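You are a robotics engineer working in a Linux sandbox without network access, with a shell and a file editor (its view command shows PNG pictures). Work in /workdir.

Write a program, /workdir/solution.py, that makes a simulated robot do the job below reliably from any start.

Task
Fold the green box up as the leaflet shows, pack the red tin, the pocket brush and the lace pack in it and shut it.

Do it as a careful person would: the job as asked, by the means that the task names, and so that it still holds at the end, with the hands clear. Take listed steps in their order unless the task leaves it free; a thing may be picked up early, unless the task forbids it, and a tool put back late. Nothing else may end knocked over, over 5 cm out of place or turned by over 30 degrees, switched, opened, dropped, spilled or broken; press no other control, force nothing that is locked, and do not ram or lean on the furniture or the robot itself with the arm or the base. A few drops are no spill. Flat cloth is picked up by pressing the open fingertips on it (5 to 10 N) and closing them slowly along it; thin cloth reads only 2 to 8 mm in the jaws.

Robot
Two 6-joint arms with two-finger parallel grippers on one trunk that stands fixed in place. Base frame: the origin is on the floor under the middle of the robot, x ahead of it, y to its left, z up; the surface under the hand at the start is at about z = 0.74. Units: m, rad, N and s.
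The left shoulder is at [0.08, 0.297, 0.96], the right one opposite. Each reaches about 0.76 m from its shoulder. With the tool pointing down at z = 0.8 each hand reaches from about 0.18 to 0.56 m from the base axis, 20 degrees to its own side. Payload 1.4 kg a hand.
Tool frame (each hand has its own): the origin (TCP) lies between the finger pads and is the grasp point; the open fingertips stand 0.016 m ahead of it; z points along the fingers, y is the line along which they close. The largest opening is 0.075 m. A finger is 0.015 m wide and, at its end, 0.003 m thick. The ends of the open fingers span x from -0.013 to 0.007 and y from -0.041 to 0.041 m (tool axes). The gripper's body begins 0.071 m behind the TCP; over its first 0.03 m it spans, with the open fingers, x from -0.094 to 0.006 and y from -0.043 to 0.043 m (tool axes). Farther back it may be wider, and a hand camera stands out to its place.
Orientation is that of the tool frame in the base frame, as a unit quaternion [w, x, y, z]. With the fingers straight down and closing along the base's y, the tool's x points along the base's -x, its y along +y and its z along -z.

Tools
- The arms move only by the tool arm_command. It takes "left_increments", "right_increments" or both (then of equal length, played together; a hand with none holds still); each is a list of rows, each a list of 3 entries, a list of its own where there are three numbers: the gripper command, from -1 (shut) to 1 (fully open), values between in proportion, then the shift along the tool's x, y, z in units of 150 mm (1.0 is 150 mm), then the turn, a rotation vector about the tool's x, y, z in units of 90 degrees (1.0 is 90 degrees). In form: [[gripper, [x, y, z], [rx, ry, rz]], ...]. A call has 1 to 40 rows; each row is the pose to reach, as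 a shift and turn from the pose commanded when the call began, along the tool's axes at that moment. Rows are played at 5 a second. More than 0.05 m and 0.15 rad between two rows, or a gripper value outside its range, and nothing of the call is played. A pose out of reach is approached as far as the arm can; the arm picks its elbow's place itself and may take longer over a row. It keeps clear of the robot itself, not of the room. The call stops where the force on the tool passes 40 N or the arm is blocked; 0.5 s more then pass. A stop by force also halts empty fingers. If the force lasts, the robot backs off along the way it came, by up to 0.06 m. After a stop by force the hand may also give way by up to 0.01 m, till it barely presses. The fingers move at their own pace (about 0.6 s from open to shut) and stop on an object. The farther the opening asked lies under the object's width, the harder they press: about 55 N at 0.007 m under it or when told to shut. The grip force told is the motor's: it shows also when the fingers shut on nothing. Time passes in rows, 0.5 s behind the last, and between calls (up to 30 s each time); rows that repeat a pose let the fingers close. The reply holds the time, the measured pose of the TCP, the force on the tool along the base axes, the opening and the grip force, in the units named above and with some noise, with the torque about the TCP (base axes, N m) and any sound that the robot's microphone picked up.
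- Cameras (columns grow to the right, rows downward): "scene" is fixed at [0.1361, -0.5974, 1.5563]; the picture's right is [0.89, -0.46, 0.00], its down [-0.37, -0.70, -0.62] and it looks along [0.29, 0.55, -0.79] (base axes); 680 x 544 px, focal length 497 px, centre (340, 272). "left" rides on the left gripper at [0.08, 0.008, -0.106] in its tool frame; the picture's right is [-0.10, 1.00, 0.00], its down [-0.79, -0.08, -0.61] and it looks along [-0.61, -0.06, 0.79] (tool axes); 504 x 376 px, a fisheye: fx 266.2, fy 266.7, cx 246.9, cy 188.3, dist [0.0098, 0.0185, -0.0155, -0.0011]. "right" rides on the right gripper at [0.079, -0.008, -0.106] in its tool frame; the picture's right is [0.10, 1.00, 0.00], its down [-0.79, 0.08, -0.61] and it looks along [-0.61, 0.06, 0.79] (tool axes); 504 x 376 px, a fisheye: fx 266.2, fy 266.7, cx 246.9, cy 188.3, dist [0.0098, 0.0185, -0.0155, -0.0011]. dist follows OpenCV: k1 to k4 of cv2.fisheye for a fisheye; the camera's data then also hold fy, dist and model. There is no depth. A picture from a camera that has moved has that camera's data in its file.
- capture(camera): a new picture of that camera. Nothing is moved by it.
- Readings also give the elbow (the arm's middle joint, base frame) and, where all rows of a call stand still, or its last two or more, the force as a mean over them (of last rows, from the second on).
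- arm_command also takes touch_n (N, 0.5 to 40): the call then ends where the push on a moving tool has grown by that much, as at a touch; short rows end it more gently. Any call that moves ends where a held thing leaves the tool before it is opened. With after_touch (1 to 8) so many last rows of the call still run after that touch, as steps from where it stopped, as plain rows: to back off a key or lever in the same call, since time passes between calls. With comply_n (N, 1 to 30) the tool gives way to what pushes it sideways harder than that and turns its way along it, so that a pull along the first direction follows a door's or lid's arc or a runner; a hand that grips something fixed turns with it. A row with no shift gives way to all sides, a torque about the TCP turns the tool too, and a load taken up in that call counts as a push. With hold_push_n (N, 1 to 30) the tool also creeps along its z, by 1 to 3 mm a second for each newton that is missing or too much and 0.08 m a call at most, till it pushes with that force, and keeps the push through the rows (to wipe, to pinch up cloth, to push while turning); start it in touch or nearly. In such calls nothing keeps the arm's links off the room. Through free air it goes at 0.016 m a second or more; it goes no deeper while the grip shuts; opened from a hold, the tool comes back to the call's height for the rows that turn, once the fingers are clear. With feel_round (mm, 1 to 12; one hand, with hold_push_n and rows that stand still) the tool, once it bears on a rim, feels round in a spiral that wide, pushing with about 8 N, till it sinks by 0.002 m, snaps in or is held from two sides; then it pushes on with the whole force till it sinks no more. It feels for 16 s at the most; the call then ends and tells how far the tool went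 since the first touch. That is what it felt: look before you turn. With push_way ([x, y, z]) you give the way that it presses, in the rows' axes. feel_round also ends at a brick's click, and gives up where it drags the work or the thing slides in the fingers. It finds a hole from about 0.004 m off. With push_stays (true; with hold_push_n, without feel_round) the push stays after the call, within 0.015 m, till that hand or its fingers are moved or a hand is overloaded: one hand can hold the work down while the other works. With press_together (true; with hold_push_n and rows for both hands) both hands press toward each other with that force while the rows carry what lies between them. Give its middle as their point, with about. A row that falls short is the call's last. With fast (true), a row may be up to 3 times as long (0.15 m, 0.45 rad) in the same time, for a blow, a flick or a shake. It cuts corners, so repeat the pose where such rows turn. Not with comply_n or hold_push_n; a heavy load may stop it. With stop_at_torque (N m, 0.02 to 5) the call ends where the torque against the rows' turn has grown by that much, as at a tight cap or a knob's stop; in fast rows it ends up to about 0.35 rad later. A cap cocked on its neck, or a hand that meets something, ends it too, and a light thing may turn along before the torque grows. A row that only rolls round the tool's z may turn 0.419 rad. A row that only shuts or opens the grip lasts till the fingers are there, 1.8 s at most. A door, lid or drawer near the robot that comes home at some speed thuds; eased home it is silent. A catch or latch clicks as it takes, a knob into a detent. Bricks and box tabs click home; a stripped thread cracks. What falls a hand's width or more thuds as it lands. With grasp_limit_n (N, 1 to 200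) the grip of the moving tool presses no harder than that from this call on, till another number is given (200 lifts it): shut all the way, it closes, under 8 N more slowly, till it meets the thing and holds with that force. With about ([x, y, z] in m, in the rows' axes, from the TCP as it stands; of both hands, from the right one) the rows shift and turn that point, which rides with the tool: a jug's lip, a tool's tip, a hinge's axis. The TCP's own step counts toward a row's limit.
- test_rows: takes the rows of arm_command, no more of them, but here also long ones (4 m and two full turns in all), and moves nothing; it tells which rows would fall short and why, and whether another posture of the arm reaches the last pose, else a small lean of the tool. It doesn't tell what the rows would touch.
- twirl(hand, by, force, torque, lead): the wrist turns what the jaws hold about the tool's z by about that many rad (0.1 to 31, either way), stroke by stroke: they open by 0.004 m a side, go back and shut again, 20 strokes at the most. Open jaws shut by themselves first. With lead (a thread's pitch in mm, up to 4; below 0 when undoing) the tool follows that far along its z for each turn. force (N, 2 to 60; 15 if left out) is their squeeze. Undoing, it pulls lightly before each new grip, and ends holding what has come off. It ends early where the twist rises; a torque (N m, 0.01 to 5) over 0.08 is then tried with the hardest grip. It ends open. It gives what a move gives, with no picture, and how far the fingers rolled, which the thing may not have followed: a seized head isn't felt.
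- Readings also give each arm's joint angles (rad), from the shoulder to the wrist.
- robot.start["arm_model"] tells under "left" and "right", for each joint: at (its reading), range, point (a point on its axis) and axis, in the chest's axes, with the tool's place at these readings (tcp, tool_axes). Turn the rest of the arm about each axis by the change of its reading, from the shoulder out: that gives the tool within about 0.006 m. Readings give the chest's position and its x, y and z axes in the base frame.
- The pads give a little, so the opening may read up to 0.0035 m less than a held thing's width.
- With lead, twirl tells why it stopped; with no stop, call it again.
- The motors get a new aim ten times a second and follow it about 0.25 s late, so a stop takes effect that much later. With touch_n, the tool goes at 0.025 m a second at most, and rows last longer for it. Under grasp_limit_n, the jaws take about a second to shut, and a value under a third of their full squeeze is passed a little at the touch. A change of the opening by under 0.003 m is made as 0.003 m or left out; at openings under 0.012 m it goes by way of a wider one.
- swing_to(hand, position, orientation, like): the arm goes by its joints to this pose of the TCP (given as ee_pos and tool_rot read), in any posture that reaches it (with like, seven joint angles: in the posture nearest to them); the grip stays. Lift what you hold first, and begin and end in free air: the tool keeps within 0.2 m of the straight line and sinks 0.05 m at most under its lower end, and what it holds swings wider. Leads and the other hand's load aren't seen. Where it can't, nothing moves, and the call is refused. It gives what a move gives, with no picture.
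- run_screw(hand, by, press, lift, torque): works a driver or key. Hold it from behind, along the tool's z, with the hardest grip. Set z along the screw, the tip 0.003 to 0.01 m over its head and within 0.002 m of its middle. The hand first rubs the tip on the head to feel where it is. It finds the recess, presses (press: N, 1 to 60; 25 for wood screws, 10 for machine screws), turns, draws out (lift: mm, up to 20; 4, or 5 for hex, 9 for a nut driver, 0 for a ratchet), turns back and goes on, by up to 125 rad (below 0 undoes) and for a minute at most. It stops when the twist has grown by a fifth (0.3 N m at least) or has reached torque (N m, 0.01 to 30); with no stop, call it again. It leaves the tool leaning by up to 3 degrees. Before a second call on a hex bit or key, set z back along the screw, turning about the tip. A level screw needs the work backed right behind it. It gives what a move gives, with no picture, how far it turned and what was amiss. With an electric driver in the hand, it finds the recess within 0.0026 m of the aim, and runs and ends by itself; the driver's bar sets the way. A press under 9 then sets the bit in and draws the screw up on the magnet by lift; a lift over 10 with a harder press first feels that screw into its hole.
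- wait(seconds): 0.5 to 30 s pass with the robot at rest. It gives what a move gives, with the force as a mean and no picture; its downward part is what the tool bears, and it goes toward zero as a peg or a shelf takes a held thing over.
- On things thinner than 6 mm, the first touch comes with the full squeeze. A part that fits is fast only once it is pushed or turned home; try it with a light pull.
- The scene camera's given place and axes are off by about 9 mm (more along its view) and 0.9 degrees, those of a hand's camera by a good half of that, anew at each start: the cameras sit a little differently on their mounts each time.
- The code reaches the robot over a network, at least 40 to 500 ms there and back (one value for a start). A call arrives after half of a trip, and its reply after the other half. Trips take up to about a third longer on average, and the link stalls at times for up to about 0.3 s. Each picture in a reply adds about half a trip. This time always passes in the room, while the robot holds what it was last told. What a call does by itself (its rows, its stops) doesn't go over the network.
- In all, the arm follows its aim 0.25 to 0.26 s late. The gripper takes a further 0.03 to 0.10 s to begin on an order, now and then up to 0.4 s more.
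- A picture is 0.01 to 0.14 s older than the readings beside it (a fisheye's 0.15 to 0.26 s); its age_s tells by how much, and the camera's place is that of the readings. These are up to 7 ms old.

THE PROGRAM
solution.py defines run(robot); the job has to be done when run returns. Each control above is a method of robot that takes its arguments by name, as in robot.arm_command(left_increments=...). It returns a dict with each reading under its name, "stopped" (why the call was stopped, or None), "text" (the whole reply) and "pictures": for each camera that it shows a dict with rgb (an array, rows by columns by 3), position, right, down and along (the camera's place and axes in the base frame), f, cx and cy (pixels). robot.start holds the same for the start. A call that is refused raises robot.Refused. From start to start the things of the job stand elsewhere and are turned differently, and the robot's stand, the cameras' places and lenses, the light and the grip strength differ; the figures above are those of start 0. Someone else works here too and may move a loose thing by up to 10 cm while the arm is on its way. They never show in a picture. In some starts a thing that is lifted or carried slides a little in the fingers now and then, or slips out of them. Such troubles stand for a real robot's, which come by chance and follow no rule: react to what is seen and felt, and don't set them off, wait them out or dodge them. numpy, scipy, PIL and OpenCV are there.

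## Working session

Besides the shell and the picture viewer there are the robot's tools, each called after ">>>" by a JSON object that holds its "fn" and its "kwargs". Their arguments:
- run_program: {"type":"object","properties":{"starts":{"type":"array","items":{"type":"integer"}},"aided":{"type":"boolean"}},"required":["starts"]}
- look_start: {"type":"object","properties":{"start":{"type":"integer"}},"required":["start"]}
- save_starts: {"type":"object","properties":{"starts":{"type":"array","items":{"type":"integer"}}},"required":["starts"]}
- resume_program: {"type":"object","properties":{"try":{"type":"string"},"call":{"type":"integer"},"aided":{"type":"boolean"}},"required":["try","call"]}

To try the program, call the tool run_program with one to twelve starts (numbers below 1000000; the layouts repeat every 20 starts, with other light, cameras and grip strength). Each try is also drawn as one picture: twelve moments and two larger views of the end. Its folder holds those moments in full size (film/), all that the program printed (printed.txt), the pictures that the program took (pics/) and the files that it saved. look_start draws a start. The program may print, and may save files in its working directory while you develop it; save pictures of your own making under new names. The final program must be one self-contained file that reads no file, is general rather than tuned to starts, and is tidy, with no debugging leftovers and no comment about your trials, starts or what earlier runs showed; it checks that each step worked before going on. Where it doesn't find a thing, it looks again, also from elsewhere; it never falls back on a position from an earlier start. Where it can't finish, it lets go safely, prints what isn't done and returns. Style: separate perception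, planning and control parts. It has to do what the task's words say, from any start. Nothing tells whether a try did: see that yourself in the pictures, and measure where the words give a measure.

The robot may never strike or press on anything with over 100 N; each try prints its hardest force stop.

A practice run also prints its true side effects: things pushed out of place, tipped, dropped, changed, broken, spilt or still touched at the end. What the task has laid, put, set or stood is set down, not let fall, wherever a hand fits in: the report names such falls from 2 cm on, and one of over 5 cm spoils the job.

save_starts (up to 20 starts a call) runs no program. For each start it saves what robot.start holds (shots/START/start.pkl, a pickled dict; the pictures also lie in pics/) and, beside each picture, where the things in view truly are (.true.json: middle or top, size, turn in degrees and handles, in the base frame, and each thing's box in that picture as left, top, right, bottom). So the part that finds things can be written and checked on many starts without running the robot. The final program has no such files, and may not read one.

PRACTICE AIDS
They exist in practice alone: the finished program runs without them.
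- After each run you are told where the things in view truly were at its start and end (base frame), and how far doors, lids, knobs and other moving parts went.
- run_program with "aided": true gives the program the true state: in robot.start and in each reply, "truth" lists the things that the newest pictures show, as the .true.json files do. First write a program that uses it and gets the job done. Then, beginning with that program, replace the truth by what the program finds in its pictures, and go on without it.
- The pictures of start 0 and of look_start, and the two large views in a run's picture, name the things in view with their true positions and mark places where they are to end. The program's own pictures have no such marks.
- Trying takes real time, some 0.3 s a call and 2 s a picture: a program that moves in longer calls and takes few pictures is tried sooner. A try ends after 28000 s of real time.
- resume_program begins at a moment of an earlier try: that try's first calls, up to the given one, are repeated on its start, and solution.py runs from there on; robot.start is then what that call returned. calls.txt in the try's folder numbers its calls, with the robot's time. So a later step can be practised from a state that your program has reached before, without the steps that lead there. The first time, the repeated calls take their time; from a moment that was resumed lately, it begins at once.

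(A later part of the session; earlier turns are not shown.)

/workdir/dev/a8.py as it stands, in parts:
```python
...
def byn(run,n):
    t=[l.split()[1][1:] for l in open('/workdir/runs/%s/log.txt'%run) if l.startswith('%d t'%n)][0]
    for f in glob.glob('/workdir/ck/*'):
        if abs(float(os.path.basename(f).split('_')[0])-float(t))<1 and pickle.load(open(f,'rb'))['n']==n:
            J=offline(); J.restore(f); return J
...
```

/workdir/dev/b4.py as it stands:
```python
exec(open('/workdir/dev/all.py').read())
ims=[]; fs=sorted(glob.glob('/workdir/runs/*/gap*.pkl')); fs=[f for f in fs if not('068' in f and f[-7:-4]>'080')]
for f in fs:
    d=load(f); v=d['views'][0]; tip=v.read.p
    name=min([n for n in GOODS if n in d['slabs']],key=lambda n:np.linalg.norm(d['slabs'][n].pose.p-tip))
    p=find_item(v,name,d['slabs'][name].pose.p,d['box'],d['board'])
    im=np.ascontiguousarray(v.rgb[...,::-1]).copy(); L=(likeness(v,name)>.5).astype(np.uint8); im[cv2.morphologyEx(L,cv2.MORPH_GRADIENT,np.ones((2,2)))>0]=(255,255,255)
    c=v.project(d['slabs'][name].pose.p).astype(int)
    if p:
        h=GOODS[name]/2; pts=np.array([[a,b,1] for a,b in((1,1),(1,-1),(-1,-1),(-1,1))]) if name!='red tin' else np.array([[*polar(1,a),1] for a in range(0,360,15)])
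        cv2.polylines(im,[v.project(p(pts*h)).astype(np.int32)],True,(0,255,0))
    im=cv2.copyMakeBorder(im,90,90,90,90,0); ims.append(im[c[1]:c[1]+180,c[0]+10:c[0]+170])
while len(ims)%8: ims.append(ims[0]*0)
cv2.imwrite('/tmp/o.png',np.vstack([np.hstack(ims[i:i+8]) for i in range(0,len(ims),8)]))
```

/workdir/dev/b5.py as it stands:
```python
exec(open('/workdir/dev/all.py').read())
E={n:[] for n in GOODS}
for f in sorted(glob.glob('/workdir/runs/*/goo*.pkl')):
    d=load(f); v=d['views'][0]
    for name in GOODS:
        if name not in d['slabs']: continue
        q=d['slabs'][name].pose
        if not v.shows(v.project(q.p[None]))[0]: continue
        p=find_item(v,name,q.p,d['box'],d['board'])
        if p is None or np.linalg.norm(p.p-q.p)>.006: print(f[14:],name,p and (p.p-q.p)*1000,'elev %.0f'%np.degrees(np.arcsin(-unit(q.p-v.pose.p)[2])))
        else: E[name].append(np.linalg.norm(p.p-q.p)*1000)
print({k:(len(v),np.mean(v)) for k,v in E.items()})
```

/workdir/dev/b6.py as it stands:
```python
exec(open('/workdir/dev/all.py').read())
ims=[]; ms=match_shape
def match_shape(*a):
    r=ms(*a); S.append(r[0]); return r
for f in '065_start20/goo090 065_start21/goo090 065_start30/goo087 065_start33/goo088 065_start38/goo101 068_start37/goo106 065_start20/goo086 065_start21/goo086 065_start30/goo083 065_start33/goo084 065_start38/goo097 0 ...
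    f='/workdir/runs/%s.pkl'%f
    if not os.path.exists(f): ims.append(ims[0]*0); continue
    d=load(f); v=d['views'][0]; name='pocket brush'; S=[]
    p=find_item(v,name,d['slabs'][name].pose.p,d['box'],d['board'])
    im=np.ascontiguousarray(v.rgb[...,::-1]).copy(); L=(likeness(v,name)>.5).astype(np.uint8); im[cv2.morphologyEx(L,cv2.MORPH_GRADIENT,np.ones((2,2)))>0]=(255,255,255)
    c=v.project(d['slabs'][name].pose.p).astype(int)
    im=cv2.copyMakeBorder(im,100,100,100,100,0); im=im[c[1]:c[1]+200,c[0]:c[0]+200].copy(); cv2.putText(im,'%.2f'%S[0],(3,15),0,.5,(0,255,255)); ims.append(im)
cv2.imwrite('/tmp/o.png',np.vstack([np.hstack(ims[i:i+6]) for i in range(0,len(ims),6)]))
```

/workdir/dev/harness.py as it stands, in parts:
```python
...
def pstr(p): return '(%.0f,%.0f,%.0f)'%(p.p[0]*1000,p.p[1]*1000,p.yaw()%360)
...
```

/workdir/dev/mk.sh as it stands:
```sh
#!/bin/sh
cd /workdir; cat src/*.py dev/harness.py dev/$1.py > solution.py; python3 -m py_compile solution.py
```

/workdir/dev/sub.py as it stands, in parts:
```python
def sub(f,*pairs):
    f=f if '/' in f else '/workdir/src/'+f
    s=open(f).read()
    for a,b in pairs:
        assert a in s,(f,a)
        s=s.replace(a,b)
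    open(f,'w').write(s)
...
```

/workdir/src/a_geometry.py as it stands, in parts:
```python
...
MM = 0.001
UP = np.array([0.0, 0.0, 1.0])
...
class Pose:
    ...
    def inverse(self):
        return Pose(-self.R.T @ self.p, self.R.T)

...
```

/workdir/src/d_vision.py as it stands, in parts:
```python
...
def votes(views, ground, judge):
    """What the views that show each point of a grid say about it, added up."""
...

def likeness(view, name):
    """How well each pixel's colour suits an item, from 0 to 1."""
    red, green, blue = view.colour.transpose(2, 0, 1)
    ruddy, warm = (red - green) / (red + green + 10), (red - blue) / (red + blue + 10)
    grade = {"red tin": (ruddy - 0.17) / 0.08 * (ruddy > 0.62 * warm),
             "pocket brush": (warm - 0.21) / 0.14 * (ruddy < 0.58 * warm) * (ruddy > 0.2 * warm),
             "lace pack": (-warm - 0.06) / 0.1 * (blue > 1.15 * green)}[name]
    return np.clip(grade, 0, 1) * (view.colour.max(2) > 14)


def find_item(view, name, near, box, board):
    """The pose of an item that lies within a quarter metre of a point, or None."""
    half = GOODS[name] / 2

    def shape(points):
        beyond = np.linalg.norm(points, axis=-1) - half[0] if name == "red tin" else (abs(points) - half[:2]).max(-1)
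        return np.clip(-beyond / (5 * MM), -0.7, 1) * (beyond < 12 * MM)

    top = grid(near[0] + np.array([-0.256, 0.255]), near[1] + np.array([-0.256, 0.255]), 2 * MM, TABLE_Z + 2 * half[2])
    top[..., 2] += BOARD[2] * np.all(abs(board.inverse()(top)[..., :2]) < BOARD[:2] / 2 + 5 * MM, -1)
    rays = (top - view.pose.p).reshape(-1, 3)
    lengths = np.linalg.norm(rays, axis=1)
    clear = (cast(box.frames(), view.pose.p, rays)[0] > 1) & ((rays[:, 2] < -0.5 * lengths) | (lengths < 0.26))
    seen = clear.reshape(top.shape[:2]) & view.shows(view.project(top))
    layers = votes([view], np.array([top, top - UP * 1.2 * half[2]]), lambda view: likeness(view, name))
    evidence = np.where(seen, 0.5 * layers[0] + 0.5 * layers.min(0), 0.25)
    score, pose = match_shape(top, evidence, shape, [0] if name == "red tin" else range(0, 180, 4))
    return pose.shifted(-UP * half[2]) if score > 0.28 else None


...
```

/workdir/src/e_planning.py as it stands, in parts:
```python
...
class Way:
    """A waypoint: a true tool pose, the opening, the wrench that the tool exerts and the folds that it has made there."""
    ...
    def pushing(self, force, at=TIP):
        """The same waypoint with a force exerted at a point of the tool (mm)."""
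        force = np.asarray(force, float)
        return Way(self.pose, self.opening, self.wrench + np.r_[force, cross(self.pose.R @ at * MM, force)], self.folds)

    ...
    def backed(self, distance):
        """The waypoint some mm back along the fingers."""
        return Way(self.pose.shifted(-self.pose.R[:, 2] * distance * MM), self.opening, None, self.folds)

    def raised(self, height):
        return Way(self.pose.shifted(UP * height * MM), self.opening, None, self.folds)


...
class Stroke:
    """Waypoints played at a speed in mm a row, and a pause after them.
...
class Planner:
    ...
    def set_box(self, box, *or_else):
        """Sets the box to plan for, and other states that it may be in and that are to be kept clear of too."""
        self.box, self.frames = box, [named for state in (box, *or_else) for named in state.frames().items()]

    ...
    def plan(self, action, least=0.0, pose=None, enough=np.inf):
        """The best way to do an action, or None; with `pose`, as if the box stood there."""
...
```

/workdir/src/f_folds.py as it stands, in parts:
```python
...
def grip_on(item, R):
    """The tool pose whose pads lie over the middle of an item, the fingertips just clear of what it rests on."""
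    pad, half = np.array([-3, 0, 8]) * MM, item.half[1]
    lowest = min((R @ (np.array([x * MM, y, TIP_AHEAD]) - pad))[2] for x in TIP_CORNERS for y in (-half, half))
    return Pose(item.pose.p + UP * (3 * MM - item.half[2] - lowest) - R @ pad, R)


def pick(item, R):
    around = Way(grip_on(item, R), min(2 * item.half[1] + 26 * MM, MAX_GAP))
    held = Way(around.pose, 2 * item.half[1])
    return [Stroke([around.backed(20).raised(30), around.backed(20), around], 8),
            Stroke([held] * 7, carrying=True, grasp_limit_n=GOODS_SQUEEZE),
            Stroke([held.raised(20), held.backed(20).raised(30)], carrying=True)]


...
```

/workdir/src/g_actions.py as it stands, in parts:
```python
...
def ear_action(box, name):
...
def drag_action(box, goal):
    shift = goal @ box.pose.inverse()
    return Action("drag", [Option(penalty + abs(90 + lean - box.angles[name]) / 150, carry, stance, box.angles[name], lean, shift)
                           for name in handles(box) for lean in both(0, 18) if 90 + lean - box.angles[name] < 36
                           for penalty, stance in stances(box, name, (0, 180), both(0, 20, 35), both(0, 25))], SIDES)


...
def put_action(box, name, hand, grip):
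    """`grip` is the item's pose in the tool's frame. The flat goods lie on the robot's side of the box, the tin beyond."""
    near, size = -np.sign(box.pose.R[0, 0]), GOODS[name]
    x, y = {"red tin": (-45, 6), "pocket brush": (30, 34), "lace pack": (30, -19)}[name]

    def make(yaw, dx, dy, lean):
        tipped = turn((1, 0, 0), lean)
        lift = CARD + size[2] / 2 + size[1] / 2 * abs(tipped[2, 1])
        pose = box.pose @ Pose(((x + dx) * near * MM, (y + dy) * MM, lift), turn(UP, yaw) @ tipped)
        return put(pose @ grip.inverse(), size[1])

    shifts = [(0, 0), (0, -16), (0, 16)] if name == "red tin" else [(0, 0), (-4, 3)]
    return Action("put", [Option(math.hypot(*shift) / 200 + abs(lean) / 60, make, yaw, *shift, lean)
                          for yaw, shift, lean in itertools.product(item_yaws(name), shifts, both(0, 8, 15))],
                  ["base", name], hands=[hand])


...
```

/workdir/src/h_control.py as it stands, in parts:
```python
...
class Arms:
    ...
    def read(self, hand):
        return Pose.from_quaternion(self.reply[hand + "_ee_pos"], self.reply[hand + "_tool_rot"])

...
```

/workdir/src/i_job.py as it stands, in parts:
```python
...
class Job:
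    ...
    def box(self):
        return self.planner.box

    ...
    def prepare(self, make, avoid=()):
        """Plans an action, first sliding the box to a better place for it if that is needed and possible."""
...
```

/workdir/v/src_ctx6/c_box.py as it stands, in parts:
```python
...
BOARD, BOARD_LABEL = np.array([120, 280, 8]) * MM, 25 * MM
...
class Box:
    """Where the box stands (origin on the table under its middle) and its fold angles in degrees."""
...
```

View /tmp/o.png

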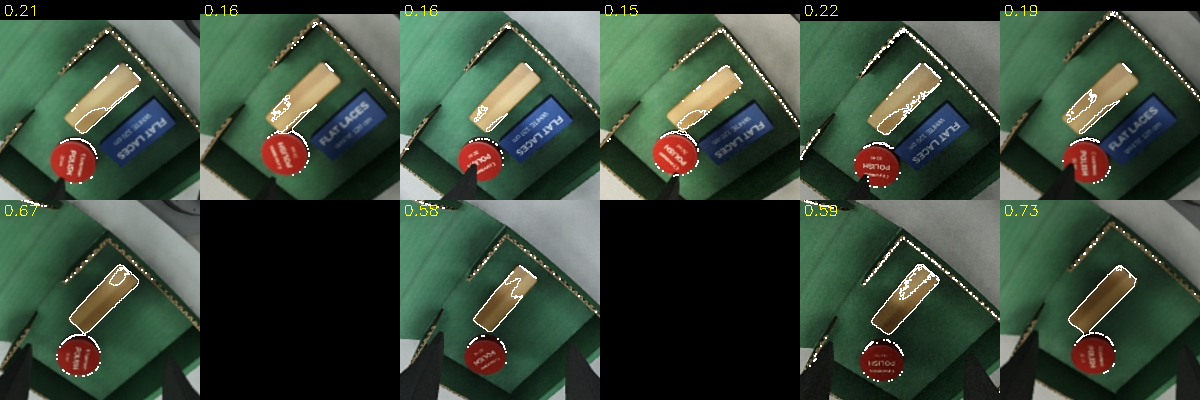

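```bash
cd /workdir; python3 - <<'E'
exec(open('dev/sub.py').read())
sub('d_vision.py',('''def likeness(view, name):
    """How well each pixel's colour suits an item, from 0 to 1."""''','''def likeness(view, name, on_wood=True):
    """How well each pixel's colour suits an item, from 0 to 1."""'''),
('(warm - 0.21) / 0.14 * (ruddy < 0.58 * warm) * (ruddy > 0.2 * warm)','(warm - (0.21 if on_wood else 0.1)) / 0.14 * (ruddy < 0.58 * warm) * (ruddy > 0.2 * warm)'),
('''    top[..., 2] += BOARD[2] * np.all(abs(board.inverse()(top)[..., :2]) < BOARD[:2] / 2 + 5 * MM, -1)
''','''    off_board = (abs(board.inverse()(top)) - BOARD / 2)[..., :2].max(-1)
    top[..., 2] += BOARD[2] * (off_board < 5 * MM)
'''),
('''    layers = votes([view], np.array([top, top - UP * 1.2 * half[2]]), lambda view: likeness(view, name))
''','''    levels = np.array([top, top - UP * 1.2 * half[2]])
    layers = np.where(off_board < 0.05, votes([view], levels, lambda view: likeness(view, name, True)),
                      votes([view], levels, lambda view: likeness(view, name, False)))
'''),("on_wood=True","on_wood"))
sub('f_folds.py',('''    held = Way(around.pose, 2 * item.half[1])
    return [Stroke([around.backed(20).raised(30), around.backed(20), around], 8),''','''    held = Way(around.pose, 2 * item.half[1]).pushing(-UP * 1.2)
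    return [Stroke([around.backed(20).raised(30), around.backed(20), around, around.pushing(-UP * 1.2)], 8),'''),
("UP * (3 * MM - item.half[2] - lowest)","UP * (2.5 * MM - item.half[2] - lowest)"))
sub('g_actions.py',('"pocket brush": (30, 34), "lace pack": (30, -19)','"pocket brush": (31, 34), "lace pack": (32, -19)'))
E
sed -i 's/likeness(v,name)/likeness(v,name,True)/' dev/b4.py dev/b6.py; python3 dev/b5.py | grep -v 046_ | grep -v "elev [23]"; cat > dev/b7.py <<'E'
__name__='x'
exec(open('/workdir/dev/a8.py').read())
log=lambda *a:None
J=byn('065_start31',360); P=J.planner
def slide(g): print('slide',pstr(g),P.plan(drag_action(J.box,g),.2).worth); P.set_box(Box(g,J.box.angles))
J.slide=slide; t=time.time()
pl=J.prepare(lambda b:ear_action(b,('front ear',-1))); print(pl.worth,pl.hand,time.time()-t)
E
python3 dev/b7.py
```

```text
065_start37/goo069.pkl red tin [-6.  2.  0.] elev 40
065_start38/goo097.pkl lace pack [-2. 10.  0.] elev 43
068_start37/goo069.pkl red tin [-8.  2.  0.] elev 40
068_start37/goo071.pkl lace pack [-4.  6.  0.] elev 49
{'red tin': (49, np.float64(2.6053074269365135)), 'pocket brush': (38, np.float64(3.935916503132579)), 'lace pack': (54, np.float64(2.7589054005319533))}
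slide (393,-355,211) 0.06727480968327693
0.7847454202066145 right 9.87259316444397
```

```bash
cd /workdir; sh dev/mk.sh x1
```

```text
(no output)
```

>>> {"fn": "run_program", "kwargs": {"starts": [22,23,24,25,27,28,29,32,35,36,39,51], "aided": true}}

```text
start 22: the program ran to its end; ended at 2064 s after 927 calls; force stops 0; side effects: none; picture: runs/069_start22/film.png
truly, at the start (base frame, m): green box middle [0.414, -0.163, 0.741], turned 143.0 degrees; red tin middle [0.558, 0.245, 0.757], turned 114.0 degrees; green box inside top [0.413, -0.164, 0.743], turned 143.0 degrees; pocket brush middle [0.48, 0.21, 0.758], turned 114.0 degrees; lace pack middle [0.407, 0.178, 0.756], turned 114.0 degrees; green box right side middle [0.318, -0.09, 0.741], turned to -0.0 degrees (shut 90.0, open 0.0); green box right back ear middle [0.253, -0.175, 0.741], turned to 0.0 degrees (shut 90.0, open 0.0); green box right front ear middle [0.384, -0.004, 0.741], turned to -0.0 degrees (shut 90.0, open 0.0); green box back wall middle [0.347, -0.251, 0.741], turned to -0.0 degrees (shut 90.0, open 0.0); green box front wall middle [0.481, -0.075, 0.741], turned to -0.0 degrees (shut 90.0, open 0.0); green box wall top middle [0.501, -0.049, 0.741], turned to -0.0 degrees (shut 90.0, open 0.0); green box right lid wing middle [0.193, -0.271, 0.741], turned to 0.0 degrees (shut 90.0, open 0.0); green box inner wall middle [0.52, -0.024, 0.741], turned to -0.0 degrees (shut 90.0, open 0.0); green box left side middle [0.51, -0.236, 0.741], turned to 0.0 degrees (shut 90.0, open 0.0); green box lid middle [0.282, -0.335, 0.741], turned to 0.0 degrees (shut 90.0, open 0.0); green box left back ear middle [0.444, -0.322, 0.741], turned to 0.0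 degrees (shut 90.0, open 0.0)
truly, at the end (base frame, m): green box middle [0.396, -0.113, 0.741], turned -173.0 degrees; green box inside top [0.396, -0.115, 0.743], turned -173.0 degrees; green box right back ear middle [0.344, -0.198, 0.771], turned to 89.5 degrees (shut 90.0, open 0.0); goods board middle [0.489, 0.214, 0.744], turned 114.0 degrees
truly, parts that move: green box right side turns from 90 (shut) to 0 (open) degrees: -0 at the start, -0 to 155.5 on the way, 90 at the end; green box right back ear turns from 90 (shut) to 0 (open) degrees: 0 at the start, -55.1 to 151.6 on the way, 89.5 at the end; green box right front ear turns from 90 (shut) to 0 (open) degrees: -0 at the start, -54.8 to 150.9 on the way, 89.6 at the end; green box back wall turns from 90 (shut) to 0 (open) degrees: -0 at the start, -1.5 to 90.4 on the way, 87.9 at the end; green box front wall turns from 90 (shut) to 0 (open) degrees: -0 at the start, -1.1 to 90.5 on the way, 89.5 at the end; green box wall top turns from 90 (shut) to 0 (open) degrees: -0 at the start, -3.1 to 97.8 on the way, 93.1 at the end; green box right lid wing turns from 90 (shut) to 0 (open) degrees: 0 at the start, 0 to 157.9 on the way, 93.1 at the end; green box inner wall turns from 90 (shut) to 0 (open) degrees: -0 at the start, -0 to 110 on the way, 86.3 at the end
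END fr90 ri93 in86 ba88 li92 fl87 s+90 fe+90 be+90 w+93 s-90 fe-90 be-90 w-96

start 23: the program ran to its end; ended at 2311 s after 988 calls; force stops 0; side effects: none; picture: runs/069_start23/film.png
truly, at the start (base frame, m): green box middle [0.519, -0.04, 0.741], turned 143.0 degrees; red tin middle [0.589, 0.328, 0.757], turned 96.0 degrees; green box inside top [0.518, -0.042, 0.743], turned 143.0 degrees; pocket brush middle [0.504, 0.319, 0.758], turned 96.0 degrees; lace pack middle [0.424, 0.311, 0.756], turned 96.0 degrees; green box right back ear middle [0.358, -0.054, 0.741], turned to 0.0 degrees (shut 90.0, open 0.0); green box right lid wing middle [0.3, -0.151, 0.741], turned to 0.0 degrees (shut 90.0, open 0.0); green box right side middle [0.423, 0.032, 0.741], turned to -0.0 degrees (shut 90.0, open 0.0); green box back wall middle [0.453, -0.129, 0.741], turned to -0.0 degrees (shut 90.0, open 0.0); green box lid middle [0.39, -0.213, 0.741], turned to 0.0 degrees (shut 90.0, open 0.0); green box right front ear middle [0.488, 0.118, 0.741], turned to -0.0 degrees (shut 90.0, open 0.0); green box lid flap middle [0.329, -0.294, 0.741], turned to 0.0 degrees (shut 90.0, open 0.0); green box front wall middle [0.586, 0.048, 0.741], turned to -0.0 degrees (shut 90.0, open 0.0); green box left lid wing middle [0.475, -0.282, 0.741], turned to 0.0 degrees (shut 90.0, open 0.0); green box left back ear middle [0.551, -0.199, 0.741], turned to 0.0 degrees (shut 90.0, open 0.0); green box wall top middle [0.605, 0.074, 0.741], turned to -0.0 degrees (shut 90.0, open 0.0)
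truly, at the end (base frame, m): green box middle [0.379, -0.147, 0.741], turned -175.0 degrees; green box inside top [0.379, -0.149, 0.743], turned -175.0 degrees; goods board middle [0.514, 0.32, 0.744], turned 96.0 degrees; green box right back ear middle [0.323, -0.231, 0.771], turned to 89.5 degrees (shut 90.0, open 0.0); green box back wall middle [0.385, -0.23, 0.771], turned to 87.9 degrees (shut 90.0, open 0.0)
truly, parts that move: green box right back ear turns from 90 (shut) to 0 (open) degrees: 0 at the start, -64.9 to 148.7 on the way, 89.5 at the end; green box right lid wing turns from 90 (shut) to 0 (open) degrees: 0 at the start, 0 to 158.7 on the way, 93.5 at the end; green box right side turns from 90 (shut) to 0 (open) degrees: -0 at the start, -0 to 158.3 on the way, 89.7 at the end; green box back wall turns from 90 (shut) to 0 (open) degrees: -0 at the start, -1.3 to 90.4 on the way, 87.9 at the end; green box lid turns from 90 (shut) to 0 (open) degrees: 0 at the start, -0.5 to 93.1 on the way, 93.1 at the end; green box right front ear turns from 90 (shut) to 0 (open) degrees: -0 at the start, -64.6 to 151.2 on the way, 89.6 at the end; green box lid flap turns from 90 (shut) to 0 (open) degrees: 0 at the start, 0 to 123.8 on the way, 86.7 at the end; green box front wall turns from 90 (shut) to 0 (open) degrees: -0 at the start, -1.8 to 90.8 on the way, 89.5 at the end
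END fr90 ri92 in88 ba88 li93 fl87 s+90 fe+90 be+90 w+94 s-90 fe-90 be-90 w-92

start 24: the program ran to its end; ended at 2162 s after 969 calls; force stops 0; side effects: none; picture: runs/069_start24/film.png
truly, at the start (base frame, m): green box middle [0.463, -0.084, 0.741], turned 152.0 degrees; red tin middle [0.405, 0.172, 0.757], turned -69.0 degrees; green box inside top [0.462, -0.086, 0.743], turned 152.0 degrees; pocket brush middle [0.484, 0.203, 0.758], turned -69.0 degrees; lace pack middle [0.559, 0.232, 0.756], turned -69.0 degrees; green box right back ear middle [0.306, -0.122, 0.741], turned to 0.0 degrees (shut 90.0, open 0.0); green box right side middle [0.357, -0.027, 0.741], turned to -0.0 degrees (shut 90.0, open 0.0); green box back wall middle [0.411, -0.182, 0.741], turned to -0.0 degrees (shut 90.0, open 0.0); green box right lid wing middle [0.263, -0.226, 0.741], turned to 0.0 degrees (shut 90.0, open 0.0); green box right front ear middle [0.408, 0.067, 0.741], turned to -0.0 degrees (shut 90.0, open 0.0); green box lid middle [0.361, -0.275, 0.741], turned to 0.0 degrees (shut 90.0, open 0.0); green box front wall middle [0.516, 0.013, 0.741], turned to -0.0 degrees (shut 90.0, open 0.0); green box wall top middle [0.531, 0.042, 0.741], turned to -0.0 degrees (shut 90.0, open 0.0); green box left back ear middle [0.518, -0.236, 0.741], turned to 0.0 degrees (shut 90.0, open 0.0); green box left side middle [0.57, -0.142, 0.741], turned to -0.0 degrees (shut 90.0, open 0.0); green box inner wall middle [0.546, 0.07, 0.741], turned to 0.0 degrees (shut 90.0, open 0.0)
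truly, at the end (base frame, m): green box middle [0.382, -0.129, 0.741], turned -174.0 degrees; green box inside top [0.383, -0.131, 0.743], turned -174.0 degrees; green box right back ear middle [0.329, -0.214, 0.771], turned to 89.5 degrees (shut 90.0, open 0.0); goods board middle [0.475, 0.2, 0.744], turned -69.0 degrees
truly, parts that move: green box right back ear turns from 90 (shut) to 0 (open) degrees: 0 at the start, -45.9 to 151.7 on the way, 89.5 at the end; green box right side turns from 90 (shut) to 0 (open) degrees: -0 at the start, -0 to 152.7 on the way, 89.7 at the end; green box back wall turns from 90 (shut) to 0 (open) degrees: -0 at the start, -0.4 to 90.4 on the way, 87.8 at the end; green box right lid wing turns from 90 (shut) to 0 (open) degrees: 0 at the start, 0 to 152.3 on the way, 90.1 at the end; green box right front ear turns from 90 (shut) to 0 (open) degrees: -0 at the start, -45.6 to 151 on the way, 89.6 at the end; green box lid turns from 90 (shut) to 0 (open) degrees: 0 at the start, -0.5 to 92.2 on the way, 92.2 at the end; green box front wall turns from 90 (shut) to 0 (open) degrees: -0 at the start, -1.8 to 90.8 on the way, 89.5 at the end; green box wall top turns from 90 (shut) to 0 (open) degrees: -0 at the start, -4.2 to 97.6 on the way, 93.2 at the end
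END fr90 ri93 in86 ba88 li92 fl88 s+90 fe+90 be+90 w+90 s-90 fe-90 be-90 w-96

start 25: the program ran to its end; ended at 1914 s after 912 calls; force stops 0; side effects: none; picture: runs/069_start25/film.png
truly, at the start (base frame, m): green box middle [0.453, -0.288, 0.741], turned -167.0 degrees; red tin middle [0.592, 0.113, 0.757], turned 38.0 degrees; green box inside top [0.454, -0.29, 0.743], turned -167.0 degrees; pocket brush middle [0.54, 0.18, 0.758], turned 38.0 degrees; lace pack middle [0.49, 0.243, 0.756], turned 38.0 degrees; green box right front ear middle [0.312, -0.21, 0.741], turned to -0.0 degrees (shut 90.0, open 0.0); green box wall top middle [0.422, -0.149, 0.741], turned to -0.0 degrees (shut 90.0, open 0.0); green box inner wall middle [0.415, -0.118, 0.741], turned to 0.0 degrees (shut 90.0, open 0.0); green box front wall middle [0.429, -0.18, 0.741], turned to -0.0 degrees (shut 90.0, open 0.0); green box right side middle [0.336, -0.315, 0.741], turned to -0.0 degrees (shut 90.0, open 0.0); green box right back ear middle [0.36, -0.42, 0.741], turned to 0.0 degrees (shut 90.0, open 0.0); green box left front ear middle [0.547, -0.157, 0.741], turned to -0.0 degrees (shut 90.0, open 0.0); green box back wall middle [0.478, -0.396, 0.741], turned to -0.0 degrees (shut 90.0, open 0.0); green box left side middle [0.571, -0.262, 0.741], turned to -0.0 degrees (shut 90.0, open 0.0); goods board middle [0.546, 0.172, 0.744], turned 38.0 degrees
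truly, at the end (base frame, m): green box middle [0.395, -0.11, 0.741], turned -173.0 degrees; green box inside top [0.396, -0.111, 0.743], turned -173.0 degrees; green box right back ear middle [0.343, -0.195, 0.77], turned to 89.5 degrees (shut 90.0, open 0.0)
truly, parts that move: green box right front ear turns from 90 (shut) to 0 (open) degrees: -0 at the start, -51.5 to 151.4 on the way, 89.6 at the end; green box wall top turns from 90 (shut) to 0 (open) degrees: -0 at the start, -4.2 to 98.1 on the way, 93.9 at the end; green box inner wall turns from 90 (shut) to 0 (open) degrees: 0 at the start, 0 to 109.7 on the way, 85.4 at the end; green box front wall turns from 90 (shut) to 0 (open) degrees: -0 at the start, -1.8 to 90.5 on the way, 89.5 at the end; green box right side turns from 90 (shut) to 0 (open) degrees: -0 at the start, -0 to 154.5 on the way, 90 at the end; green box right back ear turns from 90 (shut) to 0 (open) degrees: 0 at the start, -51.8 to 150.9 on the way, 89.5 at the end; green box left front ear turns from 90 (shut) to 0 (open) degrees: -0 at the start, -31.7 to 151.1 on the way, 89.6 at the end; green box back wall turns from 90 (shut) to 0 (open) degrees: -0 at the start, -1.4 to 90.4 on the way, 87.8 at the end
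END fr90 ri94 in85 ba88 li92 fl88 s+90 fe+90 be+90 w+94 s-90 fe-90 be-90 w-93

start 27: the program ran to its end; ended at 2061 s after 1025 calls; force stops 0; side effects: none; picture: runs/069_start27/film.png
truly, at the start (base frame, m): green box middle [0.417, -0.069, 0.741], turned 163.0 degrees; red tin middle [0.513, 0.316, 0.757], turned -138.0 degrees; green box inside top [0.416, -0.07, 0.743], turned 163.0 degrees; pocket brush middle [0.57, 0.253, 0.758], turned -138.0 degrees; lace pack middle [0.623, 0.193, 0.756], turned -138.0 degrees; green box right side middle [0.301, -0.034, 0.741], turned to -0.0 degrees (shut 90.0, open 0.0); green box right back ear middle [0.271, -0.137, 0.741], turned to 0.0 degrees (shut 90.0, open 0.0); green box right front ear middle [0.332, 0.069, 0.741], turned to -0.0 degrees (shut 90.0, open 0.0); green box back wall middle [0.385, -0.175, 0.741], turned to -0.0 degrees (shut 90.0, open 0.0); green box front wall middle [0.449, 0.037, 0.741], turned to -0.0 degrees (shut 90.0, open 0.0); green box right lid wing middle [0.249, -0.248, 0.741], turned to 0.0 degrees (shut 90.0, open 0.0); green box wall top middle [0.458, 0.068, 0.741], turned to -0.0 degrees (shut 90.0, open 0.0); green box inner wall middle [0.467, 0.099, 0.741], turned to -0.0 degrees (shut 90.0, open 0.0); green box lid middle [0.355, -0.276, 0.741], turned to 0.0 degrees (shut 90.0, open 0.0); green box left side middle [0.532, -0.103, 0.741], turned to 0.0 degrees (shut 90.0, open 0.0); goods board middle [0.563, 0.26, 0.744], turned -138.0 degrees
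truly, at the end (base frame, m): green box middle [0.382, -0.144, 0.741], turned 172.0 degrees; green box inside top [0.381, -0.146, 0.743], turned 172.0 degrees; green box right back ear middle [0.309, -0.213, 0.77], turned to 89.5 degrees (shut 90.0, open 0.0); green box back wall middle [0.37, -0.226, 0.771], turned to 87.8 degrees (shut 90.0, open 0.0)
truly, parts that move: green box right side turns from 90 (shut) to 0 (open) degrees: -0 at the start, -0 to 150.7 on the way, 90.2 at the end; green box right back ear turns from 90 (shut) to 0 (open) degrees: 0 at the start, -37.7 to 151.6 on the way, 89.5 at the end; green box right front ear turns from 90 (shut) to 0 (open) degrees: -0 at the start, -37.4 to 150.9 on the way, 89.6 at the end; green box back wall turns from 90 (shut) to 0 (open) degrees: -0 at the start, -1.2 to 90.4 on the way, 87.8 at the end; green box front wall turns from 90 (shut) to 0 (open) degrees: -0 at the start, -1 to 90.6 on the way, 89.5 at the end; green box right lid wing turns from 90 (shut) to 0 (open) degrees: 0 at the start, 0 to 157.5 on the way, 93.2 at the end; green box wall top turns from 90 (shut) to 0 (open) degrees: -0 at the start, -2.9 to 97.9 on the way, 93.7 at the end; green box inner wall turns from 90 (shut) to 0 (open) degrees: -0 at the start, -0 to 110.3 on the way, 85.5 at the end
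END fr90 ri94 in86 ba88 li92 fl87 s+90 fe+90 be+90 w+93 s-90 fe-90 be-90 w-88

start 28: the program ran to its end; ended at 2311 s after 980 calls; force stops 0; side effects: none; picture: runs/069_start28/film.png
truly, at the start (base frame, m): green box middle [0.483, -0.056, 0.741], turned -165.0 degrees; red tin middle [0.542, 0.251, 0.757], turned -106.0 degrees; green box inside top [0.483, -0.058, 0.743], turned -165.0 degrees; pocket brush middle [0.624, 0.228, 0.758], turned -106.0 degrees; lace pack middle [0.701, 0.206, 0.756], turned -106.0 degrees; green box right side middle [0.367, -0.089, 0.741], turned to -0.0 degrees (shut 90.0, open 0.0); green box right front ear middle [0.338, 0.015, 0.741], turned to -0.0 degrees (shut 90.0, open 0.0); green box right back ear middle [0.395, -0.192, 0.741], turned to 0.0 degrees (shut 90.0, open 0.0); green box front wall middle [0.453, 0.05, 0.741], turned to -0.0 degrees (shut 90.0, open 0.0); green box inner wall middle [0.436, 0.112, 0.741], turned to -0.0 degrees (shut 90.0, open 0.0); green box wall top middle [0.445, 0.082, 0.741], turned to -0.0 degrees (shut 90.0, open 0.0); green box back wall middle [0.512, -0.163, 0.741], turned to -0.0 degrees (shut 90.0, open 0.0); green box right lid wing middle [0.436, -0.297, 0.741], turned to 0.0 degrees (shut 90.0, open 0.0); green box left side middle [0.599, -0.024, 0.741], turned to 0.0 degrees (shut 90.0, open 0.0); green box lid middle [0.54, -0.265, 0.741], turned to 0.0 degrees (shut 90.0, open 0.0); green box left front ear middle [0.57, 0.079, 0.741], turned to -0.0 degrees (shut 90.0, open 0.0)
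truly, at the end (base frame, m): green box middle [0.379, -0.065, 0.741], turned -170.0 degrees
truly, parts that move: green box right side turns from 90 (shut) to 0 (open) degrees: -0 at the start, -0 to 152.3 on the way, 90 at the end; green box right front ear turns from 90 (shut) to 0 (open) degrees: -0 at the start, -43.7 to 151.7 on the way, 89.6 at the end; green box right back ear turns from 90 (shut) to 0 (open) degrees: 0 at the start, -44 to 151.2 on the way, 89.5 at the end; green box front wall turns from 90 (shut) to 0 (open) degrees: -0 at the start, -1.8 to 90.6 on the way, 89.5 at the end; green box inner wall turns from 90 (shut) to 0 (open) degrees: -0 at the start, -0 to 109.3 on the way, 89.1 at the end; green box wall top turns from 90 (shut) to 0 (open) degrees: -0 at the start, -4.1 to 97 on the way, 90.2 at the end; green box back wall turns from 90 (shut) to 0 (open) degrees: -0 at the start, -0.8 to 90.4 on the way, 87.8 at the end; green box right lid wing turns from 90 (shut) to 0 (open) degrees: 0 at the start, 0 to 156.1 on the way, 92.6 at the end
END fr90 ri90 in89 ba88 li92 fl88 s+90 fe+90 be+90 w+93 s-89 fe-90 be-90 w-93

start 29: the program ran to its end; ended at 2386 s after 1044 calls; force stops 0; side effects: none; picture: runs/069_start29/film.png
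truly, at the start (base frame, m): green box middle [0.338, -0.175, 0.741], turned 155.0 degrees; red tin middle [0.486, 0.283, 0.757], turned 175.0 degrees; green box inside top [0.337, -0.177, 0.743], turned 155.0 degrees; pocket brush middle [0.478, 0.199, 0.758], turned 175.0 degrees; lace pack middle [0.471, 0.119, 0.756], turned 175.0 degrees; green box front wall middle [0.385, -0.075, 0.741], turned to -0.0 degrees (shut 90.0, open 0.0); green box right front ear middle [0.275, -0.026, 0.741], turned to -0.0 degrees (shut 90.0, open 0.0); green box right side middle [0.229, -0.123, 0.741], turned to -0.0 degrees (shut 90.0, open 0.0); green box wall top middle [0.399, -0.046, 0.741], turned to -0.0 degrees (shut 90.0, open 0.0); green box inner wall middle [0.413, -0.017, 0.741], turned to -0.0 degrees (shut 90.0, open 0.0); goods board middle [0.479, 0.209, 0.744], turned 175.0 degrees; green box back wall middle [0.29, -0.275, 0.741], turned to -0.0 degrees (shut 90.0, open 0.0); green box left front ear middle [0.493, -0.13, 0.741], turned to -0.0 degrees (shut 90.0, open 0.0); green box right back ear middle [0.182, -0.221, 0.741], turned to 0.0 degrees (shut 90.0, open 0.0); green box left side middle [0.447, -0.227, 0.741], turned to -0.0 degrees (shut 90.0, open 0.0); green box left back ear middle [0.4, -0.324, 0.741], turned to 0.0 degrees (shut 90.0, open 0.0)
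truly, at the end (base frame, m): green box middle [0.375, -0.089, 0.741], turned -174.0 degrees; green box inside top [0.375, -0.091, 0.743], turned -174.0 degrees; goods board middle [0.479, 0.209, 0.744], turned 175.0 degrees; green box right back ear middle [0.321, -0.174, 0.771], turned to 89.5 degrees (shut 90.0, open 0.0)
truly, parts that move: green box front wall turns from 90 (shut) to 0 (open) degrees: -0 at the start, -1.8 to 90.5 on the way, 89.6 at the end; green box right front ear turns from 90 (shut) to 0 (open) degrees: -0 at the start, -68.1 to 151.5 on the way, 89.6 at the end; green box right side turns from 90 (shut) to 0 (open) degrees: -0 at the start, -0 to 159.4 on the way, 89.8 at the end; green box wall top turns from 90 (shut) to 0 (open) degrees: -0 at the start, -4.3 to 97.4 on the way, 94.1 at the end; green box inner wall turns from 90 (shut) to 0 (open) degrees: -0 at the start, -0 to 110.2 on the way, 85.2 at the end; green box back wall turns from 90 (shut) to 0 (open) degrees: -0 at the start, -1.2 to 90.4 on the way, 88 at the end; green box left front ear turns from 90 (shut) to 0 (open) degrees: -0 at the start, -58.8 to 151.2 on the way, 89.6 at the end; green box right back ear turns from 90 (shut) to 0 (open) degrees: 0 at the start, -68.4 to 149.6 on the way, 89.5 at the end
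END fr90 ri94 in85 ba88 li94 fl85 s+90 fe+90 be+90 w+92 s-91 fe-90 be-90 w-93

start 32: the program ran to its end; ended at 2077 s after 1000 calls; force stops 0; side effects: none; picture: runs/069_start32/film.png
truly, at the start (base frame, m): green box middle [0.47, -0.167, 0.741], turned 164.0 degrees; red tin middle [0.423, 0.208, 0.757], turned -118.0 degrees; green box inside top [0.469, -0.169, 0.743], turned 164.0 degrees; pocket brush middle [0.497, 0.167, 0.758], turned -118.0 degrees; lace pack middle [0.568, 0.129, 0.756], turned -118.0 degrees; green box right side middle [0.354, -0.134, 0.741], turned to -0.0 degrees (shut 90.0, open 0.0); green box right front ear middle [0.383, -0.031, 0.741], turned to -0.0 degrees (shut 90.0, open 0.0); goods board middle [0.489, 0.172, 0.744], turned -118.0 degrees; green box right back ear middle [0.324, -0.238, 0.741], turned to 0.0 degrees (shut 90.0, open 0.0); green box front wall middle [0.5, -0.06, 0.741], turned to -0.0 degrees (shut 90.0, open 0.0); green box wall top middle [0.509, -0.029, 0.741], turned to -0.0 degrees (shut 90.0, open 0.0); green box back wall middle [0.439, -0.274, 0.741], turned to -0.0 degrees (shut 90.0, open 0.0); green box inner wall middle [0.517, 0.001, 0.741], turned to -0.0 degrees (shut 90.0, open 0.0); green box right lid wing middle [0.304, -0.348, 0.741], turned to 0.0 degrees (shut 90.0, open 0.0); green box left side middle [0.586, -0.2, 0.741], turned to 0.0 degrees (shut 90.0, open 0.0); green box lid middle [0.411, -0.375, 0.741], turned to 0.0 degrees (shut 90.0, open 0.0)
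truly, at the end (base frame, m): green box middle [0.383, -0.101, 0.741], turned -176.0 degrees; green box inside top [0.383, -0.102, 0.743], turned -176.0 degrees; green box right back ear middle [0.326, -0.183, 0.771], turned to 89.5 degrees (shut 90.0, open 0.0)
truly, parts that move: green box right side turns from 90 (shut) to 0 (open) degrees: -0 at the start, -0 to 157.6 on the way, 89.9 at the end; green box right front ear turns from 90 (shut) to 0 (open) degrees: -0 at the start, -61.6 to 151.8 on the way, 89.6 at the end; green box right back ear turns from 90 (shut) to 0 (open) degrees: 0 at the start, -61.8 to 150.8 on the way, 89.5 at the end; green box front wall turns from 90 (shut) to 0 (open) degrees: -0 at the start, -0.8 to 90.6 on the way, 89.5 at the end; green box wall top turns from 90 (shut) to 0 (open) degrees: -0 at the start, -0.2 to 97.3 on the way, 94 at the end; green box back wall turns from 90 (shut) to 0 (open) degrees: -0 at the start, -1.1 to 90.4 on the way, 88 at the end; green box inner wall turns from 90 (shut) to 0 (open) degrees: -0 at the start, -0 to 110.1 on the way, 85.3 at the end; green box right lid wing turns from 90 (shut) to 0 (open) degrees: 0 at the start, 0 to 159.3 on the way, 94 at the end
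END fr90 ri94 in85 ba88 li94 fl85 s+90 fe+90 be+90 w+94 s-90 fe-90 be-90 w-92

start 35: the program ran to its end; ended at 2148 s after 987 calls; force stops 0; side effects: none; picture: runs/069_start35/film.png
truly, at the start (base frame, m): green box middle [0.421, -0.168, 0.741], turned 149.0 degrees; red tin middle [0.497, 0.257, 0.757], turned 106.0 degrees; green box inside top [0.42, -0.17, 0.743], turned 149.0 degrees; pocket brush middle [0.416, 0.234, 0.758], turned 106.0 degrees; lace pack middle [0.339, 0.213, 0.756], turned 106.0 degrees; green box right side middle [0.318, -0.106, 0.741], turned to -0.0 degrees (shut 90.0, open 0.0); green box right back ear middle [0.262, -0.198, 0.741], turned to 0.0 degrees (shut 90.0, open 0.0); green box right front ear middle [0.374, -0.014, 0.741], turned to -0.0 degrees (shut 90.0, open 0.0); green box back wall middle [0.363, -0.263, 0.741], turned to -0.0 degrees (shut 90.0, open 0.0); green box front wall middle [0.479, -0.074, 0.741], turned to -0.0 degrees (shut 90.0, open 0.0); green box right lid wing middle [0.213, -0.299, 0.741], turned to 0.0 degrees (shut 90.0, open 0.0); green box wall top middle [0.496, -0.046, 0.741], turned to -0.0 degrees (shut 90.0, open 0.0); goods board middle [0.425, 0.237, 0.744], turned 106.0 degrees; green box lid middle [0.309, -0.353, 0.741], turned to 0.0 degrees (shut 90.0, open 0.0); green box inner wall middle [0.512, -0.019, 0.741], turned to 0.0 degrees (shut 90.0, open 0.0); green box left side middle [0.524, -0.231, 0.741], turned to -0.0 degrees (shut 90.0, open 0.0)
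truly, at the end (base frame, m): green box middle [0.397, -0.088, 0.741], turned -175.0 degrees; green box inside top [0.397, -0.09, 0.743], turned -175.0 degrees; goods board middle [0.429, 0.237, 0.744], turned 106.0 degrees; green box right back ear middle [0.342, -0.172, 0.771], turned to 89.5 degrees (shut 90.0, open 0.0)
truly, parts that move: green box right side turns from 90 (shut) to 0 (open) degrees: -0 at the start, -0 to 155.3 on the way, 89.9 at the end; green box right back ear turns from 90 (shut) to 0 (open) degrees: 0 at the start, -54.3 to 151.8 on the way, 89.5 at the end; green box right front ear turns from 90 (shut) to 0 (open) degrees: -0 at the start, -54 to 150.8 on the way, 89.6 at the end; green box back wall turns from 90 (shut) to 0 (open) degrees: -0 at the start, -1.2 to 90.4 on the way, 88 at the end; green box front wall turns from 90 (shut) to 0 (open) degrees: -0 at the start, -1.3 to 91.1 on the way, 89.5 at the end; green box right lid wing turns from 90 (shut) to 0 (open) degrees: 0 at the start, 0 to 157.9 on the way, 93.5 at the end; green box wall top turns from 90 (shut) to 0 (open) degrees: -0 at the start, -3.5 to 97.9 on the way, 93.8 at the end; green box lid turns from 90 (shut) to 0 (open) degrees: 0 at the start, -0.6 to 94.5 on the way, 94.5 at the end
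END fr90 ri94 in86 ba88 li94 fl85 s+90 fe+90 be+90 w+94 s-90 fe-90 be-90 w-95

start 36: the program ran to its end; ended at 2132 s after 1028 calls; force stops 0; side effects: none; picture: runs/069_start36/film.png
truly, at the start (base frame, m): green box middle [0.397, -0.063, 0.741], turned -143.0 degrees; red tin middle [0.366, 0.227, 0.757], turned -99.0 degrees; green box inside top [0.398, -0.064, 0.743], turned -143.0 degrees; pocket brush middle [0.45, 0.213, 0.758], turned -99.0 degrees; lace pack middle [0.529, 0.199, 0.756], turned -99.0 degrees; green box right front ear middle [0.236, -0.051, 0.741], turned to -0.0 degrees (shut 90.0, open 0.0); green box right side middle [0.301, -0.136, 0.741], turned to -0.0 degrees (shut 90.0, open 0.0); green box front wall middle [0.33, 0.025, 0.741], turned to -0.0 degrees (shut 90.0, open 0.0); green box wall top middle [0.31, 0.051, 0.741], turned to -0.0 degrees (shut 90.0, open 0.0); green box inner wall middle [0.291, 0.076, 0.741], turned to 0.0 degrees (shut 90.0, open 0.0); green box right back ear middle [0.367, -0.222, 0.741], turned to 0.0 degrees (shut 90.0, open 0.0); green box back wall middle [0.464, -0.151, 0.741], turned to -0.0 degrees (shut 90.0, open 0.0); green box left front ear middle [0.427, 0.096, 0.741], turned to -0.0 degrees (shut 90.0, open 0.0); goods board middle [0.44, 0.214, 0.744], turned -99.0 degrees; green box left side middle [0.493, 0.01, 0.741], turned to -0.0 degrees (shut 90.0, open 0.0); green box left back ear middle [0.558, -0.075, 0.741], turned to 0.0 degrees (shut 90.0, open 0.0)
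truly, at the end (base frame, m): green box middle [0.385, -0.101, 0.741], turned -174.0 degrees; green box inside top [0.385, -0.102, 0.743], turned -174.0 degrees; goods board middle [0.44, 0.214, 0.744], turned -99.0 degrees; green box right back ear middle [0.331, -0.185, 0.77], turned to 89.5 degrees (shut 90.0, open 0.0)
truly, parts that move: green box right front ear turns from 90 (shut) to 0 (open) degrees: -0 at the start, -34.2 to 151.6 on the way, 89.6 at the end; green box right side turns from 90 (shut) to 0 (open) degrees: -0 at the start, -0 to 149.9 on the way, 90 at the end; green box front wall turns from 90 (shut) to 0 (open) degrees: -0 at the start, -2.1 to 90.6 on the way, 89.5 at the end; green box wall top turns from 90 (shut) to 0 (open) degrees: -0 at the start, -4.6 to 97.1 on the way, 94 at the end; green box inner wall turns from 90 (shut) to 0 (open) degrees: 0 at the start, 0 to 110.3 on the way, 85.2 at the end; green box right back ear turns from 90 (shut) to 0 (open) degrees: 0 at the start, -34.6 to 151.3 on the way, 89.5 at the end; green box back wall turns from 90 (shut) to 0 (open) degrees: -0 at the start, -1.3 to 90.4 on the way, 87.8 at the end; green box left front ear turns from 90 (shut) to 0 (open) degrees: -0 at the start, -40.1 to 151.3 on the way, 89.6 at the end
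END fr90 ri94 in85 ba88 li92 fl88 s+90 fe+90 be+90 w+93 s-90 fe-90 be-90 w-92

start 39: the program ran to its end; ended at 2083 s after 968 calls; force stops 0; side effects: none; picture: runs/069_start39/film.png
truly, at the start (base frame, m): green box middle [0.313, -0.161, 0.741], turned -167.0 degrees; red tin middle [0.386, 0.136, 0.757], turned 92.0 degrees; green box inside top [0.313, -0.163, 0.743], turned -167.0 degrees; pocket brush middle [0.301, 0.133, 0.758], turned 92.0 degrees; lace pack middle [0.221, 0.131, 0.756], turned 92.0 degrees; goods board middle [0.311, 0.134, 0.744], turned 92.0 degrees; green box back wall middle [0.337, -0.269, 0.741], turned to -0.0 degrees (shut 90.0, open 0.0); green box left side middle [0.431, -0.135, 0.741], turned to 0.0 degrees (shut 90.0, open 0.0); green box left back ear middle [0.454, -0.24, 0.741], turned to 0.0 degrees (shut 90.0, open 0.0); green box inner wall middle [0.275, 0.01, 0.741], turned to -0.0 degrees (shut 90.0, open 0.0); green box right side middle [0.195, -0.187, 0.741], turned to -0.0 degrees (shut 90.0, open 0.0); green box front wall middle [0.289, -0.053, 0.741], turned to -0.0 degrees (shut 90.0, open 0.0); green box right back ear middle [0.219, -0.292, 0.741], turned to 0.0 degrees (shut 90.0, open 0.0); green box wall top middle [0.282, -0.021, 0.741], turned to -0.0 degrees (shut 90.0, open 0.0); green box lid middle [0.36, -0.372, 0.741], turned to 0.0 degrees (shut 90.0, open 0.0); green box left front ear middle [0.407, -0.03, 0.741], turned to -0.0 degrees (shut 90.0, open 0.0)
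truly, at the end (base frame, m): green box middle [0.394, -0.111, 0.741], turned -178.0 degrees; green box inside top [0.394, -0.113, 0.743], turned -178.0 degrees; goods board middle [0.311, 0.134, 0.744], turned 92.0 degrees; green box right back ear middle [0.334, -0.192, 0.771], turned to 89.5 degrees (shut 90.0, open 0.0)
truly, parts that move: green box back wall turns from 90 (shut) to 0 (open) degrees: -0 at the start, -0.7 to 90.4 on the way, 87.8 at the end; green box left side turns from 90 (shut) to 0 (open) degrees: 0 at the start, 0 to 145.9 on the way, 89.2 at the end; green box left back ear turns from 90 (shut) to 0 (open) degrees: 0 at the start, -22.8 to 151.6 on the way, 89.5 at the end; green box inner wall turns from 90 (shut) to 0 (open) degrees: -0 at the start, -0 to 107.9 on the way, 89.7 at the end; green box right side turns from 90 (shut) to 0 (open) degrees: -0 at the start, -0 to 153.7 on the way, 89.6 at the end; green box front wall turns from 90 (shut) to 0 (open) degrees: -0 at the start, -2.2 to 90.8 on the way, 89.5 at the end; green box right back ear turns from 90 (shut) to 0 (open) degrees: 0 at the start, -49 to 151.4 on the way, 89.5 at the end; green box wall top turns from 90 (shut) to 0 (open) degrees: -0 at the start, -4.1 to 97.8 on the way, 89.6 at the end
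END fr90 ri90 in90 ba88 li91 fl88 s+90 fe+90 be+90 w+94 s-89 fe-90 be-90 w-95

start 51: the program ran to its end; ended at 2487 s after 1088 calls; force stops 1, the hardest at 40 N; side effects: none; picture: runs/069_start51/film.png
truly, at the start (base frame, m): green box middle [0.441, -0.197, 0.741], turned -179.0 degrees; red tin middle [0.593, 0.067, 0.757], turned 79.0 degrees; green box inside top [0.441, -0.199, 0.743], turned -179.0 degrees; pocket brush middle [0.51, 0.084, 0.758], turned 79.0 degrees; lace pack middle [0.432, 0.1, 0.756], turned 79.0 degrees; green box right side middle [0.32, -0.2, 0.741], turned to -0.0 degrees (shut 90.0, open 0.0); green box right back ear middle [0.322, -0.307, 0.741], turned to 0.0 degrees (shut 90.0, open 0.0); green box right front ear middle [0.318, -0.092, 0.741], turned to -0.0 degrees (shut 90.0, open 0.0); green box back wall middle [0.443, -0.308, 0.741], turned to -0.0 degrees (shut 90.0, open 0.0); green box front wall middle [0.439, -0.086, 0.741], turned to -0.0 degrees (shut 90.0, open 0.0); green box wall top middle [0.438, -0.054, 0.741], turned to -0.0 degrees (shut 90.0, open 0.0); green box right lid wing middle [0.336, -0.419, 0.741], turned to 0.0 degrees (shut 90.0, open 0.0); green box inner wall middle [0.437, -0.022, 0.741], turned to 0.0 degrees (shut 90.0, open 0.0); green box lid middle [0.445, -0.413, 0.741], turned to 0.0 degrees (shut 90.0, open 0.0); green box left side middle [0.561, -0.195, 0.741], turned to -0.0 degrees (shut 90.0, open 0.0); green box left back ear middle [0.563, -0.302, 0.741], turned to 0.0 degrees (shut 90.0, open 0.0)
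truly, at the end (base frame, m): green box middle [0.367, -0.075, 0.741], turned -163.0 degrees
truly, parts that move: green box right side turns from 90 (shut) to 0 (open) degrees: -0 at the start, -0 to 159.7 on the way, 89.7 at the end; green box right back ear turns from 90 (shut) to 0 (open) degrees: 0 at the start, -69.4 to 150.1 on the way, 89.5 at the end; green box right front ear turns from 90 (shut) to 0 (open) degrees: -0 at the start, -69.1 to 151.4 on the way, 89.6 at the end; green box back wall turns from 90 (shut) to 0 (open) degrees: -0 at the start, -0.7 to 90.4 on the way, 87.8 at the end; green box front wall turns from 90 (shut) to 0 (open) degrees: -0 at the start, -0.6 to 90.8 on the way, 89.5 at the end; green box wall top turns from 90 (shut) to 0 (open) degrees: -0 at the start, -0.4 to 97.4 on the way, 93.8 at the end; green box right lid wing turns from 90 (shut) to 0 (open) degrees: 0 at the start, 0 to 158.3 on the way, 93.3 at the end; green box inner wall turns from 90 (shut) to 0 (open) degrees: 0 at the start, 0 to 110.2 on the way, 85.5 at the end
END fr90 ri94 in86 ba88 li92 fl88 s+90 fe+90 be+90 w+93 s-91 fe-90 be-90 w-93
```

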